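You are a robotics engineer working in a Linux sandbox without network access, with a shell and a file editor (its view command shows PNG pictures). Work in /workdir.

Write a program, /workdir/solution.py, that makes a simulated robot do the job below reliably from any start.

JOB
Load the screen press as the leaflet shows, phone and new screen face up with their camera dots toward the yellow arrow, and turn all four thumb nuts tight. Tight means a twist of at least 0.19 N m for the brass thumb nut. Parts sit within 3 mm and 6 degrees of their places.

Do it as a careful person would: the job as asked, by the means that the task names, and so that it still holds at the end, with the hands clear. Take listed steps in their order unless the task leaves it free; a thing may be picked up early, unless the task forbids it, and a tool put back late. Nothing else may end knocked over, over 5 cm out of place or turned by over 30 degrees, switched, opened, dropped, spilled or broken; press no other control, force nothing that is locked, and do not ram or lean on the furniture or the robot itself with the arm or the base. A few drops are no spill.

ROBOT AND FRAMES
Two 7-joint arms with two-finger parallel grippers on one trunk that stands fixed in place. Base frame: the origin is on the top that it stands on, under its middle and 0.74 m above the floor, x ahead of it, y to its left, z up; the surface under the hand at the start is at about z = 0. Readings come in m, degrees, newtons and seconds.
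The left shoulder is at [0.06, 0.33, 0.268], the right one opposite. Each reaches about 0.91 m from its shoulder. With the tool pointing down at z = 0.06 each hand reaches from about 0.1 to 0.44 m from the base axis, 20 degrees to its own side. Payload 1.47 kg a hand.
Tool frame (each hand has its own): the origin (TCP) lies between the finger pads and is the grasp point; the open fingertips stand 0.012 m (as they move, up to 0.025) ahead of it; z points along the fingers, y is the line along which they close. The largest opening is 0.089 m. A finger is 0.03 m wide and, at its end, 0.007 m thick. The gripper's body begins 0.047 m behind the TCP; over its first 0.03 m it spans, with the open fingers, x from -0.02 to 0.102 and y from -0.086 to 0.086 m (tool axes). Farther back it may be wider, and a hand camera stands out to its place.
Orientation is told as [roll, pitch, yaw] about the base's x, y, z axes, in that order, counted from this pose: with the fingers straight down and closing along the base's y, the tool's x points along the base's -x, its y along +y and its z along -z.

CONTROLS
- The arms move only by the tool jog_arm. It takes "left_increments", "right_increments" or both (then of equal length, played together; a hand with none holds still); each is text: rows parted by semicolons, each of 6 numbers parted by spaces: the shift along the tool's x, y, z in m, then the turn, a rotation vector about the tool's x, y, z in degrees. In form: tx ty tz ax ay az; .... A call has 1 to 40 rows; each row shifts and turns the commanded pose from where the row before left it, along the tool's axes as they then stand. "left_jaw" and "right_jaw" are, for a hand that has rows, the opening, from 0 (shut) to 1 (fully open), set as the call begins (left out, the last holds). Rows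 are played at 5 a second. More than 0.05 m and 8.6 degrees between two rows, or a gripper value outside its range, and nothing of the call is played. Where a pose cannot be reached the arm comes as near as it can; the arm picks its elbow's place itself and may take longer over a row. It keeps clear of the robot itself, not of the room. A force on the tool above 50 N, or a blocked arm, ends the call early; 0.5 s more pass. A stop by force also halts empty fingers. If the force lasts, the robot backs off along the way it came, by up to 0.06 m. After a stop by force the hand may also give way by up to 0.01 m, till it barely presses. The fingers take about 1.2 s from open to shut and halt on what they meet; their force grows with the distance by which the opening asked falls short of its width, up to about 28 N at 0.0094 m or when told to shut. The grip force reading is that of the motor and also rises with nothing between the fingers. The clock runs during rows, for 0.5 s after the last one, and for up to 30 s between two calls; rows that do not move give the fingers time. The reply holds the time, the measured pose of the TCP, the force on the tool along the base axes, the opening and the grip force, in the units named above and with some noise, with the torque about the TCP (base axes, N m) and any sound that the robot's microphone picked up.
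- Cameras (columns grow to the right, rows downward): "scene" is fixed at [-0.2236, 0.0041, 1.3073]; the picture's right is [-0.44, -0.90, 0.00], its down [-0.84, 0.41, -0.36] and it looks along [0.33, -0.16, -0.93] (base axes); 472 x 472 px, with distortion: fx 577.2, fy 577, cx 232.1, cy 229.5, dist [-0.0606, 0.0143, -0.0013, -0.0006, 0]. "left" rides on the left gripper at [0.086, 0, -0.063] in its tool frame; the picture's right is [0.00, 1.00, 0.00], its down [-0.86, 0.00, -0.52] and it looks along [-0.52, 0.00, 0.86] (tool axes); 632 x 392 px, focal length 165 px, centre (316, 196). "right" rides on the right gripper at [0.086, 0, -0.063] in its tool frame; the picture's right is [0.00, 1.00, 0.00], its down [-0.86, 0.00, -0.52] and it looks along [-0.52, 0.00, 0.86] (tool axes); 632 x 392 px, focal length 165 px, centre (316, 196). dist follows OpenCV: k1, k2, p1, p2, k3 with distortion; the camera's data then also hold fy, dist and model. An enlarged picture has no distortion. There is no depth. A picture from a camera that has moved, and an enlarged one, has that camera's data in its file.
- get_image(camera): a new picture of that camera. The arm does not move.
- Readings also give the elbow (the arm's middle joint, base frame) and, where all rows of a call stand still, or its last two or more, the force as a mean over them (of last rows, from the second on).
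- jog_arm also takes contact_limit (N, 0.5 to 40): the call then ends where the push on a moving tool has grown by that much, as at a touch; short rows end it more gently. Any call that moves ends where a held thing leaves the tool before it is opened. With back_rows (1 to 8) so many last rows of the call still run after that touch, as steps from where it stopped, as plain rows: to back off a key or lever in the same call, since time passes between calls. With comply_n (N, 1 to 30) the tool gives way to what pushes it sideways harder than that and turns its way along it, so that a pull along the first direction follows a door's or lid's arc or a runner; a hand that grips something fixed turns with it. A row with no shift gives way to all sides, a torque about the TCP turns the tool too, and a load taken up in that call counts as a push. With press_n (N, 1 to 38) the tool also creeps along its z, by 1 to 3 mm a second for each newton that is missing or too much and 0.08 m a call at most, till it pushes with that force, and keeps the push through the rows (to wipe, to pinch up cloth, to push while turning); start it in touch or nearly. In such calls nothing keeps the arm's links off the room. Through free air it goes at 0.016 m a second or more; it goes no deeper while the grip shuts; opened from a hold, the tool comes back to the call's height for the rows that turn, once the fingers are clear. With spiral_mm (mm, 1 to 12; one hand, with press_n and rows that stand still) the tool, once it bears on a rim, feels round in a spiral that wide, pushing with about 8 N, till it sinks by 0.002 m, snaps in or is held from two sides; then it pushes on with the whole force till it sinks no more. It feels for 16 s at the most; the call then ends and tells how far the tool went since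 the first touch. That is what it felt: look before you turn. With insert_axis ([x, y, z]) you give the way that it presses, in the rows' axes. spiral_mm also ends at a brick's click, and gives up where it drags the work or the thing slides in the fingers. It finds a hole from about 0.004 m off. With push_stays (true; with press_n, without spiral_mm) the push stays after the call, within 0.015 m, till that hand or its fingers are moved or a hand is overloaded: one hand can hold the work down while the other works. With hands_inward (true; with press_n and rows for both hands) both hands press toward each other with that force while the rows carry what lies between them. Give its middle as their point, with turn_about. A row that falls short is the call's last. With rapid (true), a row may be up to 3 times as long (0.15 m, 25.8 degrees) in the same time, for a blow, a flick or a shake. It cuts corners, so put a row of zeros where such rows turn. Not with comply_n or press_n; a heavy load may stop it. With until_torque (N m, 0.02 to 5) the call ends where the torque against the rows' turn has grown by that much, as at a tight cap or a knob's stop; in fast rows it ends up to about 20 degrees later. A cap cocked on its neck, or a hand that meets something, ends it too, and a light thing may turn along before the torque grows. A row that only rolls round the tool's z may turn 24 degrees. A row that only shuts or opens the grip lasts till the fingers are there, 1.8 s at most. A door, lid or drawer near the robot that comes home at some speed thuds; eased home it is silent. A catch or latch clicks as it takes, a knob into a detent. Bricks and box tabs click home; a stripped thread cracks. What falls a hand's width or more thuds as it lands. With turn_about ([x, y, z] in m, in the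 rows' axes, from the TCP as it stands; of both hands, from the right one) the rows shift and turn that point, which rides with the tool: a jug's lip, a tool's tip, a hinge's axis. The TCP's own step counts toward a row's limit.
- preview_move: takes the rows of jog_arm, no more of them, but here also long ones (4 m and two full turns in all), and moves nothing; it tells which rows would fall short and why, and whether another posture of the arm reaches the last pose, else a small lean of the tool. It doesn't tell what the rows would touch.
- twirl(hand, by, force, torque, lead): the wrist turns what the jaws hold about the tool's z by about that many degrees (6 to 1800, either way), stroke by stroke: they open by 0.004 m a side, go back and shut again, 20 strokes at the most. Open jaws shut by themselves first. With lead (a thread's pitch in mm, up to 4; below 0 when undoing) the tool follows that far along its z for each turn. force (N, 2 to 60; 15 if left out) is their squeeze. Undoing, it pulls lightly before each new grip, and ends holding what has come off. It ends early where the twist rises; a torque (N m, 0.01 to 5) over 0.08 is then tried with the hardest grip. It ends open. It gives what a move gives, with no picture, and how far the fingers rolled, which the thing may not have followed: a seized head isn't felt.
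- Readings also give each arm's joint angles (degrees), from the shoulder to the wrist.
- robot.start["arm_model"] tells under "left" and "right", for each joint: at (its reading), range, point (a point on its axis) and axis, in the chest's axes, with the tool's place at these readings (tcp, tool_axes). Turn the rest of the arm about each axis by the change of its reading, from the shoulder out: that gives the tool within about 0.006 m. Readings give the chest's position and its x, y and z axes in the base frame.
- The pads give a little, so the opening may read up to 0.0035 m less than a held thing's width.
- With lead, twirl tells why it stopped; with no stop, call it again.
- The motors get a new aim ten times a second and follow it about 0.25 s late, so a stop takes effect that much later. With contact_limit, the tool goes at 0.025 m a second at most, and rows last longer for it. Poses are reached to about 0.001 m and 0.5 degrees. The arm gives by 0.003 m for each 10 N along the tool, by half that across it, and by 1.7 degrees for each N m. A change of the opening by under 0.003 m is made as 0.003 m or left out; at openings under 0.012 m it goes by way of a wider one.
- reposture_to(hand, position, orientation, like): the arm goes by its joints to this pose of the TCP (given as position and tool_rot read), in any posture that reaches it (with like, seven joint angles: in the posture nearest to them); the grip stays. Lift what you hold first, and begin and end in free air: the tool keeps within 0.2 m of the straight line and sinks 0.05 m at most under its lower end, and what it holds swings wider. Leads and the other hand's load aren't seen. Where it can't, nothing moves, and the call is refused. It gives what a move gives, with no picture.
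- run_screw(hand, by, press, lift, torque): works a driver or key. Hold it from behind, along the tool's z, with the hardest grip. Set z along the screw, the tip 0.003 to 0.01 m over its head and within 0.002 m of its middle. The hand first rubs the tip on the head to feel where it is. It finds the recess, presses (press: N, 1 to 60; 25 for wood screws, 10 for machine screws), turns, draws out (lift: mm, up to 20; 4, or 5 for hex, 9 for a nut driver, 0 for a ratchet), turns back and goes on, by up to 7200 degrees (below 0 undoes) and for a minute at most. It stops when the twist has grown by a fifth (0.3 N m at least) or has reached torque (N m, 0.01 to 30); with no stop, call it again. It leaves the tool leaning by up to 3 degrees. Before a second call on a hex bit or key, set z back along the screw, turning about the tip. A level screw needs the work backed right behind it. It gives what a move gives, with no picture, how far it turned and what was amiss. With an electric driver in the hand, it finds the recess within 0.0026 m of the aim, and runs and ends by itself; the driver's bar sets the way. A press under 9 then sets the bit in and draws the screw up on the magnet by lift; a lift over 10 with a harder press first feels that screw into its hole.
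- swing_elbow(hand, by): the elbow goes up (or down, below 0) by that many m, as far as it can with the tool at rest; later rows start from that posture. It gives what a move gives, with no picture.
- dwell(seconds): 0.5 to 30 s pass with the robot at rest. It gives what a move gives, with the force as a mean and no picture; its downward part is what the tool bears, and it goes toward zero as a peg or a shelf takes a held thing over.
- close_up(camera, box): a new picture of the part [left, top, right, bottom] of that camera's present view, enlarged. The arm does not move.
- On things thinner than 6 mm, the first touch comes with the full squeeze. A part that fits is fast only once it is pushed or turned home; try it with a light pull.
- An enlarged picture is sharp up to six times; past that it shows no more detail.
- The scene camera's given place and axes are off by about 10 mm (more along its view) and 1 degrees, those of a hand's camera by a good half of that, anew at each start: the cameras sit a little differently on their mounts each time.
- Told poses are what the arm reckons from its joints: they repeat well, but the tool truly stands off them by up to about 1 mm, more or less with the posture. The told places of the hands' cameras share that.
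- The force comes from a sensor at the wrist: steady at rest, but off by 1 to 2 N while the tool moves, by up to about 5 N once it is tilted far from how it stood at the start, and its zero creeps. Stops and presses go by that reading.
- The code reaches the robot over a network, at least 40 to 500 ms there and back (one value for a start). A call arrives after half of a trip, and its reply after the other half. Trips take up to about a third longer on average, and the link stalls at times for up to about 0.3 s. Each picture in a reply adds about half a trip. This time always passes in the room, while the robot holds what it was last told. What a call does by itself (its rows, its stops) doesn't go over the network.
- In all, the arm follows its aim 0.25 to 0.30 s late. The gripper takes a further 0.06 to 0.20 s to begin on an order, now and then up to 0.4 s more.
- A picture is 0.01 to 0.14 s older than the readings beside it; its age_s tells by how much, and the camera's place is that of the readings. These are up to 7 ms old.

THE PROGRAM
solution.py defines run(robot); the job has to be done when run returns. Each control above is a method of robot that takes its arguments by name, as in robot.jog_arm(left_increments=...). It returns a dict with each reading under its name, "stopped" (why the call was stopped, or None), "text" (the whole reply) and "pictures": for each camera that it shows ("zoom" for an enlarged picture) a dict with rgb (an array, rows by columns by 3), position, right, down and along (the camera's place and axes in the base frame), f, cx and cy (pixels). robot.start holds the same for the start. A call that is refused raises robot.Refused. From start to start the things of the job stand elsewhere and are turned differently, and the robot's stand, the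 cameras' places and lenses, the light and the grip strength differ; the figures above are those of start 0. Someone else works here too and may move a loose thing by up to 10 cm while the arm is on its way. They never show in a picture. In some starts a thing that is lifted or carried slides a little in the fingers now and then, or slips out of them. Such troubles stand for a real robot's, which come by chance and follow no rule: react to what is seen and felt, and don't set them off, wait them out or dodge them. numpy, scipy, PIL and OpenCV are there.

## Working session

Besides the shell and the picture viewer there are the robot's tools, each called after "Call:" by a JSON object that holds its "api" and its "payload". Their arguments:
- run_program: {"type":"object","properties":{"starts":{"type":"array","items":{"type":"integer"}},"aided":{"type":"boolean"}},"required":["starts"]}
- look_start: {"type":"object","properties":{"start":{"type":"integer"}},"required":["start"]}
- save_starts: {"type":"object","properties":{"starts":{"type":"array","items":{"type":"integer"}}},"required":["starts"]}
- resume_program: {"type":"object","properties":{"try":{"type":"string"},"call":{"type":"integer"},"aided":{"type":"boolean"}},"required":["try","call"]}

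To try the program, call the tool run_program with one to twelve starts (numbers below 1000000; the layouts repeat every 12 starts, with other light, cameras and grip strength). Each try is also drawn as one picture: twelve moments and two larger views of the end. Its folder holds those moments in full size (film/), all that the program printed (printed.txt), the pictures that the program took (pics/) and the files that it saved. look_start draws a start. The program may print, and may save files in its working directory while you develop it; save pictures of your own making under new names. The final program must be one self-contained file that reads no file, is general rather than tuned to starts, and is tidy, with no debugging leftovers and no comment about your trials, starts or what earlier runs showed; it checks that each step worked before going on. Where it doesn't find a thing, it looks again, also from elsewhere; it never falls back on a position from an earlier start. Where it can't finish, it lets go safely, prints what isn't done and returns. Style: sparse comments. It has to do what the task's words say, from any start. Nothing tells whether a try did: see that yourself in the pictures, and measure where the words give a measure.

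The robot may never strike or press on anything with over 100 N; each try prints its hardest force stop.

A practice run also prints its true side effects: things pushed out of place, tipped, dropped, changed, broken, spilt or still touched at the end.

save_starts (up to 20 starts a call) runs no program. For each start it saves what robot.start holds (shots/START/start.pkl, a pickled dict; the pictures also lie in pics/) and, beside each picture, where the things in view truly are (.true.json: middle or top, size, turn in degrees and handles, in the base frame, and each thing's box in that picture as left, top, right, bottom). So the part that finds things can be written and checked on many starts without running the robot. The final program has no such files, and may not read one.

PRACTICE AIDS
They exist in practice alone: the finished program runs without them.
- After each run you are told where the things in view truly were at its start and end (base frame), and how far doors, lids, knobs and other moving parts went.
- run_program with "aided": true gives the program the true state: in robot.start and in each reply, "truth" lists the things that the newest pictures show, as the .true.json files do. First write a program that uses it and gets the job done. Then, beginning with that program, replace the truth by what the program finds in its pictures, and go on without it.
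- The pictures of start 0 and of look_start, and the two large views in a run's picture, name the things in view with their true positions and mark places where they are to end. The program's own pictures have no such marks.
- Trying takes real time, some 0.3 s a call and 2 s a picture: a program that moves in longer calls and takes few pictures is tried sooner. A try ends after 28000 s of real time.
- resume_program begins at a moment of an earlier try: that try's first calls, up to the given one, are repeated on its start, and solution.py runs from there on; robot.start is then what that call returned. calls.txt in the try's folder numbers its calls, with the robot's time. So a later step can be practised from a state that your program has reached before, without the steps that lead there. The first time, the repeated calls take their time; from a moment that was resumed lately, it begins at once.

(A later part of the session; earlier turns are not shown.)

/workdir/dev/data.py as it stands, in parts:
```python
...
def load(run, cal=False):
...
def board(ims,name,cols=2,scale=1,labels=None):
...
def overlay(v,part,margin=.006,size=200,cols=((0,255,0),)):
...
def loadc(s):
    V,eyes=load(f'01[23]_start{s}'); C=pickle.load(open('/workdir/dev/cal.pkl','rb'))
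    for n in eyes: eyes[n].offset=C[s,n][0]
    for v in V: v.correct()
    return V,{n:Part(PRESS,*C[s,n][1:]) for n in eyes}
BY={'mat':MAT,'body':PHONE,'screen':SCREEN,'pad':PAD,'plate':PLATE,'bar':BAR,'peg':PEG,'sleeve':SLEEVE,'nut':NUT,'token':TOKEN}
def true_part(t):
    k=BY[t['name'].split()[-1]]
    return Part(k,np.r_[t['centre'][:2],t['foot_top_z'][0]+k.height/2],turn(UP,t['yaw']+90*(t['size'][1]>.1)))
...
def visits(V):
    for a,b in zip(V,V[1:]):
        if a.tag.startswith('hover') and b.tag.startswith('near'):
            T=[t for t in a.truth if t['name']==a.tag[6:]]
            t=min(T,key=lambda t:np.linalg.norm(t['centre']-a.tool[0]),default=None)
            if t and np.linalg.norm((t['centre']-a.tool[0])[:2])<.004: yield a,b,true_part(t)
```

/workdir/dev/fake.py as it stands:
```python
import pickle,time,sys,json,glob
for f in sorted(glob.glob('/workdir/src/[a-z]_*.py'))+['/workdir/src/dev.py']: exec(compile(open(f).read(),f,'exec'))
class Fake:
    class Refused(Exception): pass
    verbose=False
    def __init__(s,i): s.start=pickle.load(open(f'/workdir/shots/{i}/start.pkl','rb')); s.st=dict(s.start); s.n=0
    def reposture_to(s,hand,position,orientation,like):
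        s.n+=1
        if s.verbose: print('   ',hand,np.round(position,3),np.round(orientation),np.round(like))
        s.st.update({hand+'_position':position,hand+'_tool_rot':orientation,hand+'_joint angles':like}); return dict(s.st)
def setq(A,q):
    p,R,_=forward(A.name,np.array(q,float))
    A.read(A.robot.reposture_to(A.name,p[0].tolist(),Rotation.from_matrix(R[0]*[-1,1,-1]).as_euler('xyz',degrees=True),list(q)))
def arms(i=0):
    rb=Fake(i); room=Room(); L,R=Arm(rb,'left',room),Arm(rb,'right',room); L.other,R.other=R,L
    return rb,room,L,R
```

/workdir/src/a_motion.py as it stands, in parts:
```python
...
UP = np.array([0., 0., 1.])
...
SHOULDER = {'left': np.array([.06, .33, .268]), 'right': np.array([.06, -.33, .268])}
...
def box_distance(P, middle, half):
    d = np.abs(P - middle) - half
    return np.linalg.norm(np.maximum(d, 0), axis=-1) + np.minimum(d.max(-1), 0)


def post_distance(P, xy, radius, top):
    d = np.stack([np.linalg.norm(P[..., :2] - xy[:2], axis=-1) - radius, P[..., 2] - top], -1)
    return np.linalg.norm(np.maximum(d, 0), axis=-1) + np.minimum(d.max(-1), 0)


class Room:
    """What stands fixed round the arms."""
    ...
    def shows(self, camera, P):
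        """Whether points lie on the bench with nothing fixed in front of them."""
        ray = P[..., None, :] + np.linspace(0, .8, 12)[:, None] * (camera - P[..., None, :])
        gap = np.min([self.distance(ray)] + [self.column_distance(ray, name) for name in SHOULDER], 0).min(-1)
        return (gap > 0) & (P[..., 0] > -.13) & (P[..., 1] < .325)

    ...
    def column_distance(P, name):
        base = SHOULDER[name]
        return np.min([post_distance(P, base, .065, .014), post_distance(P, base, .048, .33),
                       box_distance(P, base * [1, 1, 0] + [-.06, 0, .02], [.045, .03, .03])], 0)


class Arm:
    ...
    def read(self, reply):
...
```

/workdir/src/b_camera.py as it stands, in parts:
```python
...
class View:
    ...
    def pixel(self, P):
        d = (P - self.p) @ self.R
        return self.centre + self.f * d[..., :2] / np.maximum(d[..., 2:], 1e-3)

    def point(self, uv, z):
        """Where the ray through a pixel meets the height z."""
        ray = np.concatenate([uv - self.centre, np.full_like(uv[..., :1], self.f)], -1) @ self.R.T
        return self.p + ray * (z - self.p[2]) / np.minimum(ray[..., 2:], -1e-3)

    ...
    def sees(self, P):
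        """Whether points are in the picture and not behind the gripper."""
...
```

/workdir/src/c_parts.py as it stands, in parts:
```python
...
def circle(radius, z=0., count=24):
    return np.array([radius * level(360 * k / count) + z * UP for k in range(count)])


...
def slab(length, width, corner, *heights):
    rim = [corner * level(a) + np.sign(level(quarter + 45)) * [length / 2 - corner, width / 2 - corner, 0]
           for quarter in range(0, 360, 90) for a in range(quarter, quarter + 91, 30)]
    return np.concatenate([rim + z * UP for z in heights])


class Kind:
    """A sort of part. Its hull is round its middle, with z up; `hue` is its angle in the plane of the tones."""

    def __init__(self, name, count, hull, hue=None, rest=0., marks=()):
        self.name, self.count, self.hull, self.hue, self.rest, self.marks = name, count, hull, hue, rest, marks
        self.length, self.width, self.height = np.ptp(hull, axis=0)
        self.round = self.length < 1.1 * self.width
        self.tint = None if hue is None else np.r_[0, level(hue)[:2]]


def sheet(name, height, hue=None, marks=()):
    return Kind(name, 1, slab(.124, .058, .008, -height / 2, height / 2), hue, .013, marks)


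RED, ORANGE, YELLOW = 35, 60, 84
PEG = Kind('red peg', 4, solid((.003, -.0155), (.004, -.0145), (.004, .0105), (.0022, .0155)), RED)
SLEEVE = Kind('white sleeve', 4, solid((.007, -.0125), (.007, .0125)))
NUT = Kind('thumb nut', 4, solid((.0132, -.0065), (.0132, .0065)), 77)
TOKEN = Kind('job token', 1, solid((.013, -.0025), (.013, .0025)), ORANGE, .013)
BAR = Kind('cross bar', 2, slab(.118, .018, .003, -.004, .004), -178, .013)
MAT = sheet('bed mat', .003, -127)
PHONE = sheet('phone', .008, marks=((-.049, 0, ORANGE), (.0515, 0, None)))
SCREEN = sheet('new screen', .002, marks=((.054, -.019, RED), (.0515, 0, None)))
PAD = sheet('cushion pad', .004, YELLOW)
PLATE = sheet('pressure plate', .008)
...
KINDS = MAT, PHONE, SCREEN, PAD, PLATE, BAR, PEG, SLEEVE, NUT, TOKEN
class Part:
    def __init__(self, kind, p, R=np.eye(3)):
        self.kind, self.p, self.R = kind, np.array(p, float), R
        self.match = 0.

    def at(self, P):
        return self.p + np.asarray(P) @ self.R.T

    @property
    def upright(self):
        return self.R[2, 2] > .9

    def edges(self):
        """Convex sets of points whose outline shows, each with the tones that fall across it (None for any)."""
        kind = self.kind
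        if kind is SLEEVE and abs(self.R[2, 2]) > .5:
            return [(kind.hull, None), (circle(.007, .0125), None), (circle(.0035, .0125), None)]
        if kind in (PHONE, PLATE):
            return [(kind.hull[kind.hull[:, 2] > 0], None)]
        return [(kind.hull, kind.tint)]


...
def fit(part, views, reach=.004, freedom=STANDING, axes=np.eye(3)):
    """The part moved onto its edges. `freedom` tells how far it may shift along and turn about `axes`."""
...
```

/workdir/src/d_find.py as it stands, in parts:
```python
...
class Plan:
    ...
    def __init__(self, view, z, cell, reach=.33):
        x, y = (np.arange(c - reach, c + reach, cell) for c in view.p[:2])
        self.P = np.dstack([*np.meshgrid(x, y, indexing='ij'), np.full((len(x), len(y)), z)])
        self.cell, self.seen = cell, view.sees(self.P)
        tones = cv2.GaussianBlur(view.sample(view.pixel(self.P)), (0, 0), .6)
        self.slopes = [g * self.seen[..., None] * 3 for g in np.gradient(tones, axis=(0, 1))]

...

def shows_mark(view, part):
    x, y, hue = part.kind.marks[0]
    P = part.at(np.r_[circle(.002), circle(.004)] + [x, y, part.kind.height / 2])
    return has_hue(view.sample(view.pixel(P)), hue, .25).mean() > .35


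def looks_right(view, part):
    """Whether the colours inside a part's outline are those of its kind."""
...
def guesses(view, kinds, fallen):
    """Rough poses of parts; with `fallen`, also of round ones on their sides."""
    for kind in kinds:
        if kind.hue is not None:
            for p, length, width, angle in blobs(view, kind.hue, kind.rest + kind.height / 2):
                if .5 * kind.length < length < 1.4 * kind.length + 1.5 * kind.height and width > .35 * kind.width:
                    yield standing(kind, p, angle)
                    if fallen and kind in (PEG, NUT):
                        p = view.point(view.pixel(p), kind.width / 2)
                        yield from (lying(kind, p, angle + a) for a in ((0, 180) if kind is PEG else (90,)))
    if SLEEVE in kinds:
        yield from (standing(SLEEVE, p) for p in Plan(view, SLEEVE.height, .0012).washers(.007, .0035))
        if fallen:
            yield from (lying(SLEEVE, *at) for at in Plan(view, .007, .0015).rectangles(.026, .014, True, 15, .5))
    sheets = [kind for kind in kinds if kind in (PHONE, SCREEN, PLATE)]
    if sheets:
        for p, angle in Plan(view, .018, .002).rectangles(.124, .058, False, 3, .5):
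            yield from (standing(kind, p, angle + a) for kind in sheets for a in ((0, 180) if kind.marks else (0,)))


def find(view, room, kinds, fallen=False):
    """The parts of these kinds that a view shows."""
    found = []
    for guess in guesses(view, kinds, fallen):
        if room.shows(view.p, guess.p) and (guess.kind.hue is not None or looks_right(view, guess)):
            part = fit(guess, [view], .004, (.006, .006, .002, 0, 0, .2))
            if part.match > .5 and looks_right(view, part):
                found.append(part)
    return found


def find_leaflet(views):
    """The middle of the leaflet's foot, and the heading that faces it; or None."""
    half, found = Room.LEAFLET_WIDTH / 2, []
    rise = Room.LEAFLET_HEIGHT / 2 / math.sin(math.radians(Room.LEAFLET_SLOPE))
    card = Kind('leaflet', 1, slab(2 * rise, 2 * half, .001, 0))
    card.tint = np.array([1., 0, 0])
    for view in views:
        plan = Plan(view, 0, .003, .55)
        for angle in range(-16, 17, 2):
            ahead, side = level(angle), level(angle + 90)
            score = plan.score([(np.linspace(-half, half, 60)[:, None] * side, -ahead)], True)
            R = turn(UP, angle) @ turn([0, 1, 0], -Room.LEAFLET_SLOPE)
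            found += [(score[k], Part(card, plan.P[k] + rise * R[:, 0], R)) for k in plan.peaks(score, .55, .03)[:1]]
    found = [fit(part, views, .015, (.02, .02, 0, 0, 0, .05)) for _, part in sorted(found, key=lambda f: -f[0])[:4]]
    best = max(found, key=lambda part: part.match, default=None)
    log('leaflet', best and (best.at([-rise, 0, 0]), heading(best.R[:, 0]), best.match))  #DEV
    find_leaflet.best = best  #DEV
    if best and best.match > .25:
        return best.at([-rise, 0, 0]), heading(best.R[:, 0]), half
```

```bash
cd /workdir; cat > dev/t21.py <<'E'
exec(open('dev/data.py').read())
ims=[]
for s in (12,14,19):
    V,P=loadc(s)
    for a,b,t in visits(V):
        if t.kind in (PHONE,SCREEN,PLATE):
            ims+= [a.rgb,b.rgb] if s==12 else [b.rgb]
board(ims,'a',3,.66)
E
timeout 500 python dev/t21.py
```

```text
(no output)
```

View /workdir/v/a.png

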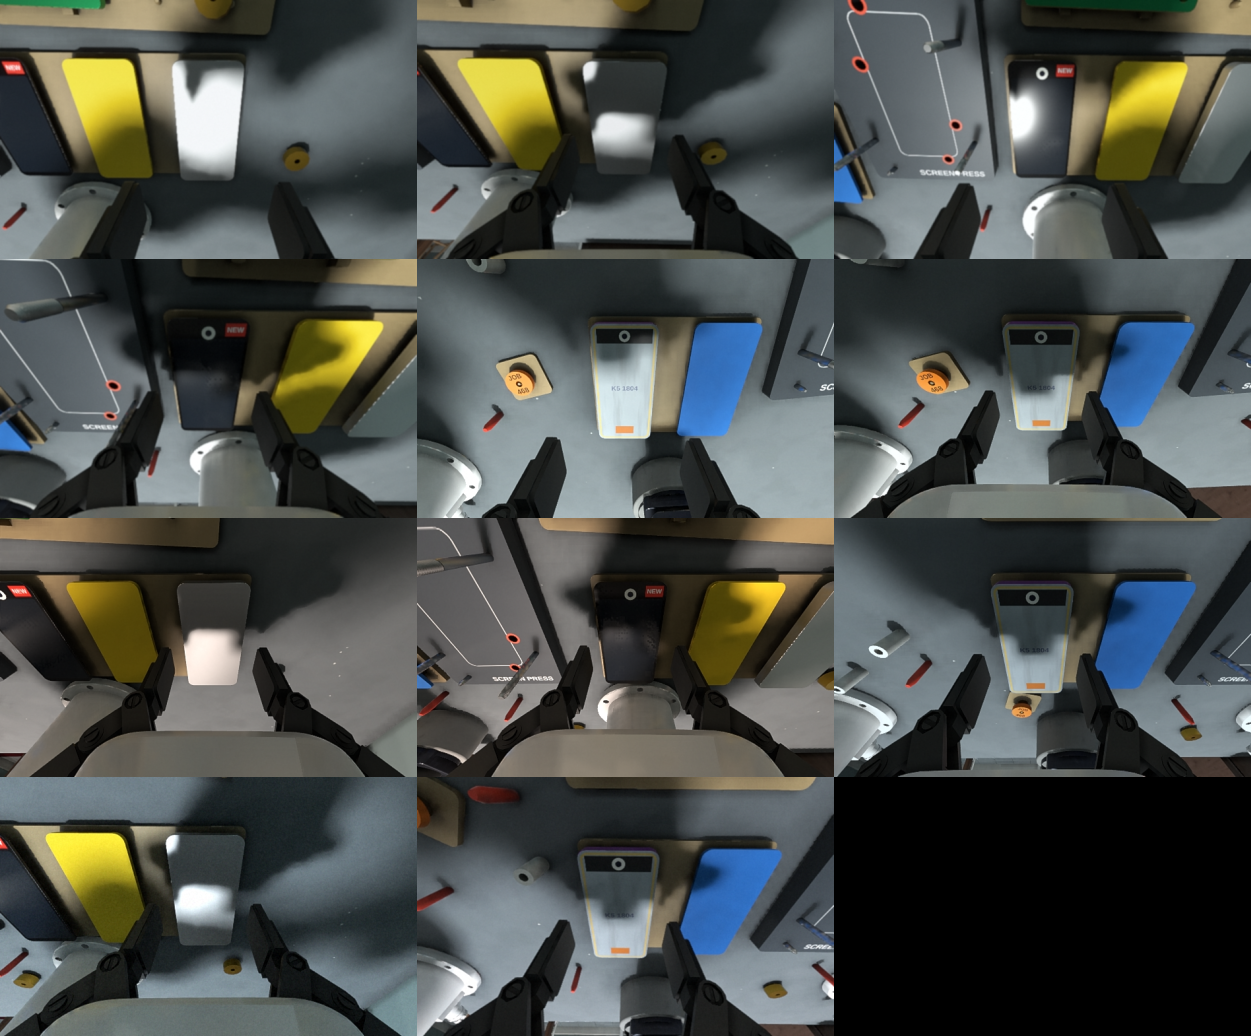

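```bash
cd /workdir; cat > dev/t21.py <<'E'
exec(open('dev/data.py').read())
ims=[]
for s in (12,13,14,15,16,19):
    V,P=loadc(s)
    for a,b,t in visits(V):
        if t.kind in (PHONE,SCREEN):
            f=fit(t,[a,b],.003)
            k=Kind('r',1,circle(.0046)); k.tint=np.array([1.,0,0])
            r=fit(Part(k,f.at([.0515,0,f.kind.height/2])),[b],.002,(.003,.003,0,0,0,0))
            print(s,t.kind.name,((f.p-t.p)*1e3).round(1),round(f.match,2),((r.p-f.p)@f.R*1e3).round(2),round(r.match,2))
            ims.append(overlay(b,r,.012))
board(ims,'a',6,1)
E
timeout 500 python dev/t21.py
```

```text
12 new screen [-0.  -1.  -1.6] 0.75 [51.57  0.04  1.  ] 0.94
12 phone [0.8 0.2 0.6] 0.79 [51.46  0.    4.  ] 0.97
13 new screen [-0.5  0.9 -0.6] 0.87 [51.8   0.03  1.  ] 0.99
13 phone [-0.2 -0.3  0.7] 0.88 [51.75  0.08  4.  ] 0.94
14 new screen [ 0.1  1.4 -0.7] 0.82 [52.08 -0.09  1.  ] 0.98
14 phone [-0.2 -0.   0.1] 0.93 [51.86  0.07  4.  ] 0.98
15 new screen [-0.9 -1.6 -1. ] 0.78 [51.53 -0.05  1.  ] 0.96
15 phone [ 0.9 -0.8  0.9] 0.74 [51.04 -0.06  4.  ] 0.97
16 new screen [-1.2  0.3 -0.7] 0.8 [51.76 -0.1   1.  ] 0.98
16 phone [0.8 0.1 0.9] 0.81 [51.53 -0.15  4.  ] 0.94
19 phone [ 0.8 -0.6  0.2] 0.9 [51.86  0.06  4.  ] 0.95
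```

View /workdir/v/a.png

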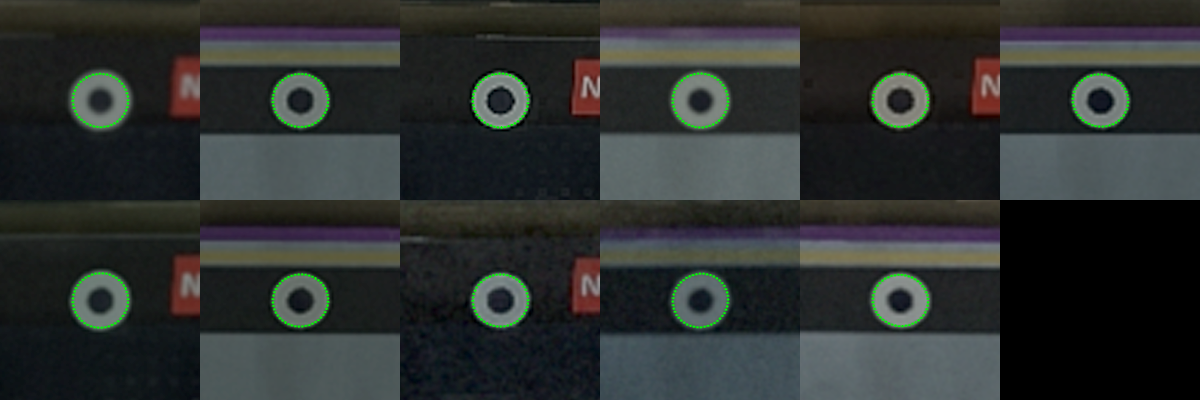

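```bash
cd /workdir; python - <<'E'
import re
s=open('src/c_parts.py').read()
s=s.replace('''    def __init__(self, name, count, hull, hue=None, rest=0., marks=()):
        self.name, self.count, self.hull, self.hue, self.rest, self.marks = name, count, hull, hue, rest, marks
''','''    def __init__(self, name, count, hull, hue=None, rest=0., label=None):
        self.name, self.count, self.hull, self.hue, self.rest, self.label = name, count, hull, hue, rest, label
''')
s=s.replace('''def sheet(name, height, hue=None, marks=()):
    return Kind(name, 1, slab(.124, .058, .008, -height / 2, height / 2), hue, .013, marks)
''','''def sheet(name, height, hue=None, label=None):
    return Kind(name, 1, slab(.124, .058, .008, -height / 2, height / 2), hue, RISER, label)
''')
s=s.replace("RED, ORANGE, YELLOW = 35, 60, 84\n","RED, ORANGE, YELLOW = 35, 60, 84\nLIGHT = np.array([1., 0, 0])\nTRAY, RISER = .005, .013\nCAMERA_DOT = circle(.0046) + [.0517, 0, 0]\n")
s=s.replace("ORANGE, .013)","ORANGE, RISER)").replace("-178, .013)","-178, RISER)")
s=s.replace("marks=((-.049, 0, ORANGE), (.0515, 0, None)))","label=(-.049, 0, ORANGE))").replace("marks=((.054, -.019, RED), (.0515, 0, None)))","label=(.054, -.019, RED))")
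s=s.replace('''        if kind in (PHONE, PLATE):
            return [(kind.hull[kind.hull[:, 2] > 0], None)]
        return [(kind.hull, kind.tint)]
''','''        rim = kind.hull[kind.hull[:, 2] > 0] if kind in (PHONE, PLATE) else kind.hull
        return [(rim, kind.tint)] + [(CAMERA_DOT + kind.height / 2 * UP, LIGHT)] * bool(kind.label)

    def distance(self, P):
        kind, d = self.kind, (P - self.p) @ self.R
        if kind.round:
            return post_distance(np.abs(d), np.zeros(2), kind.width / 2, kind.height / 2)
        return box_distance(d, 0, np.array([kind.length, kind.width, kind.height]) / 2)

    def covers(self, other):
        """Whether the two would take the same place on the bench."""
        return any((a.distance(b.at(np.r_[b.kind.hull * .7, np.zeros((1, 3))]) * [1, 1, 0] + a.p * UP) < 0).any()
                   for a, b in ((self, other), (other, self)))
''')
s=s.replace('''    @property
    def upright(self):
        return self.R[2, 2] > .9
''','''    @property
    def upright(self):
        return self.R[2, 2] > .9

    @property
    def foot(self):
        return self.at(self.kind.hull)[:, 2].min()
''')
open('src/c_parts.py','w').write(s)
s=open('src/d_find.py').read()
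s=s.replace("def shows_mark(view, part):\n    x, y, hue = part.kind.marks[0]","def shows_label(view, part):\n    x, y, hue = part.kind.label").replace("shows_mark","shows_label").replace("if kind.marks else","if kind.label else")
s=s.replace("card.tint = np.array([1., 0, 0])","card.tint = LIGHT")
a=s.index("def find(view"); b=s.index("def find_leaflet")
s=s[:a]+'''def refine(part, views, reach=.003, fallen=False):
    """The part fitted to several views at once, on whichever support suits them best."""
    kind = part.kind
    feet = (0, TRAY) if not kind.rest else (0, TRAY, RISER) if fallen else (RISER,)
    starts = [Part(kind, views[0].point(views[0].pixel(part.p), part.p[2] + foot - part.foot), part.R) for foot in feet]
    return max((fit(start, views, reach, (.004, .004, .0005, 0, 0, .1)) for start in starts), key=lambda p: p.match)


def recognise(views, room, kinds, known, fallen=False):
    """The parts of these kinds that the views show, beside the known ones."""
    rough = []
    for view in views:
        for guess in guesses(view, kinds, fallen):
            free = min(room.column_distance(guess.p * [1, 1, 0], name) for name in SHOULDER) > .004
            if free and room.shows(view.p, guess.p) and not any(other.distance(guess.p - .005 * UP) < 0 for other in known):
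                if guess.kind.hue is not None or looks_right(view, guess):
                    part = fit(guess, [view], .004, (.006, .006, .002, 0, 0, .2))
                    if part.match > .5 and looks_right(view, part):
                        rough.append((part, view))
    fine = []
    for part, view in sorted(rough, key=lambda pair: -pair[0].match):
        if not any(other.kind is part.kind and np.linalg.norm(other.p - part.p) < .003
                   and other.upright == part.upright for other in fine):
            rim = part.at(part.kind.hull[::5])
            others = [v for v in views if v is not view and v.sees(rim).mean() > .8 and room.shows(v.p, part.p)]
            others.sort(key=lambda v: np.linalg.norm(v.p - part.p))
            fits = [refine(part, [view, other], .004, fallen) for other in others[:2]] or [refine(part, [view], .003, fallen)]
            fine.append(max(fits, key=lambda p: p.match))
    chosen = []
    for part in sorted(fine, key=lambda p: p.kind.round + .3 * (p.kind is PLATE) - p.match):
        spare = part.kind.round or sum(other.kind is part.kind for other in chosen) < part.kind.count
        if spare and part.match > .5 and not any(part.covers(other) for other in chosen + known):
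            chosen.append(part)
    return chosen


'''+s[b:]
open('src/d_find.py','w').write(s)
E
cat > dev/t20.py <<'E'
exec(open('dev/data.py').read())
LF=pickle.load(open('dev/leaf.pkl','rb'))
for s in map(int,sys.argv[1:]):
    V,P=loadc(s); room=Room(); room.leaflet=LF[s]
    T=[true_part(t) for t in pickle.load(open(glob.glob(f'runs/01[23]_start{s}')[0]+'/things.pkl','rb')) if t['name'].split()[-1] in BY]
    t0=time.time(); F=recognise([v for v in V if v.tag=='survey'],room,KINDS,[P['left']])
    out=[]; left=list(T)
    for f in F:
        d=[np.linalg.norm((t.p-f.p)[:2]) if t.kind is f.kind else 9 for t in T]; k=np.argmin(d)
        if d[k]<.008:
            left.remove(T[k])
            if d[k]>.003 or abs(T[k].p[2]-f.p[2])>.002 or f.match<.6: out.append('%s e%.1f dz%.1f m%.2f'%(f.kind.name[-5:],d[k]*1e3,(f.p-T[k].p)[2]*1e3,f.match))
        elif f.kind is not NUT: out.append('FALSE %s %s %.2f'%(f.kind.name,f.p.round(3),f.match))
    print(s,'%.1fs'%(time.time()-t0),''.join(str(sum(f.kind is k for f in F)) for k in KINDS),out,'MISS',[(t.kind.name,t.p.round(3)) for t in left])
E
timeout 500 python dev/t20.py 12 13 14 15 16 17 18 19 20 21 22 23
```

```text
12 5.1s 1111124431 ['n pad e3.1 dz-1.8 m0.74', 'd peg e3.5 dz-0.0 m0.89', 'd peg e3.9 dz5.2 m0.70'] MISS []
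13 5.2s 1111124441 ['s bar e0.9 dz-1.0 m0.58', 'd peg e0.5 dz-0.1 m0.60'] MISS []
14 5.3s 1111124441 ['FALSE cross bar [ 0.354 -0.31   0.017] 0.72', 'b nut e1.7 dz-0.0 m0.57'] MISS [('cross bar', array([ 0.351, -0.324,  0.017]))]
15 5.1s 1111124431 ['leeve e0.5 dz-2.1 m0.73'] MISS []
16 4.4s 1111113441 ['leeve e4.1 dz4.9 m0.64', 'd peg e2.2 dz-0.3 m0.58', 'd peg e2.3 dz0.7 m0.58'] MISS [('red peg', array([0.453, 0.07 , 0.016])), ('cross bar', array([ 0.362, -0.324,  0.017]))]
17 4.8s 1111124441 ['leeve e1.4 dz2.9 m0.87', 'leeve e1.2 dz2.4 m0.82', 'd peg e0.9 dz3.5 m0.81', 'd peg e1.8 dz4.1 m0.79', 'd peg e1.1 dz4.3 m0.74', 'leeve e0.7 dz3.8 m0.66'] MISS []
18 4.3s 1111124431 [] MISS []
19 4.6s 1111124441 ['leeve e1.3 dz4.2 m0.58'] MISS []
20 5.2s 1111124341 ['leeve e1.0 dz-2.3 m0.92', 'd peg e2.1 dz4.1 m0.68', 'd peg e2.3 dz4.0 m0.63', 'd peg e3.8 dz5.2 m0.52'] MISS [('white sleeve', array([0.467, 0.035, 0.012]))]
21 5.2s 1111124441 ['FALSE cross bar [ 0.347 -0.308  0.017] 0.59', 'd peg e0.8 dz5.0 m0.82', 'leeve e2.1 dz-2.0 m0.81', 'leeve e1.9 dz-2.1 m0.79', 'leeve e2.0 dz5.8 m0.61', 'd peg e1.3 dz0.6 m0.59', 'd peg e1.0 dz-0.2 m0.56'] MISS [('cross bar', array([ 0.346, -0.32 ,  0.017]))]
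22 4.5s 1111124441 ['n pad e3.6 dz1.5 m0.73', 'b nut e2.1 dz5.2 m0.96', 'leeve e1.8 dz-2.1 m0.77', 'd peg e3.3 dz0.2 m0.75', 'b nut e2.3 dz4.3 m0.73', 'b nut e2.4 dz4.1 m0.67', 'b nut e1.4 dz-0.2 m0.55'] MISS []
23 5.2s 1111124431 ['d mat e0.7 dz-2.1 m0.87', 'n pad e3.2 dz-2.1 m0.76', 'leeve e1.1 dz-2.9 m0.94', 'leeve e0.4 dz-2.6 m0.92'] MISS [('thumb nut', array([ 0.081, -0.146,  0.006]))]
```

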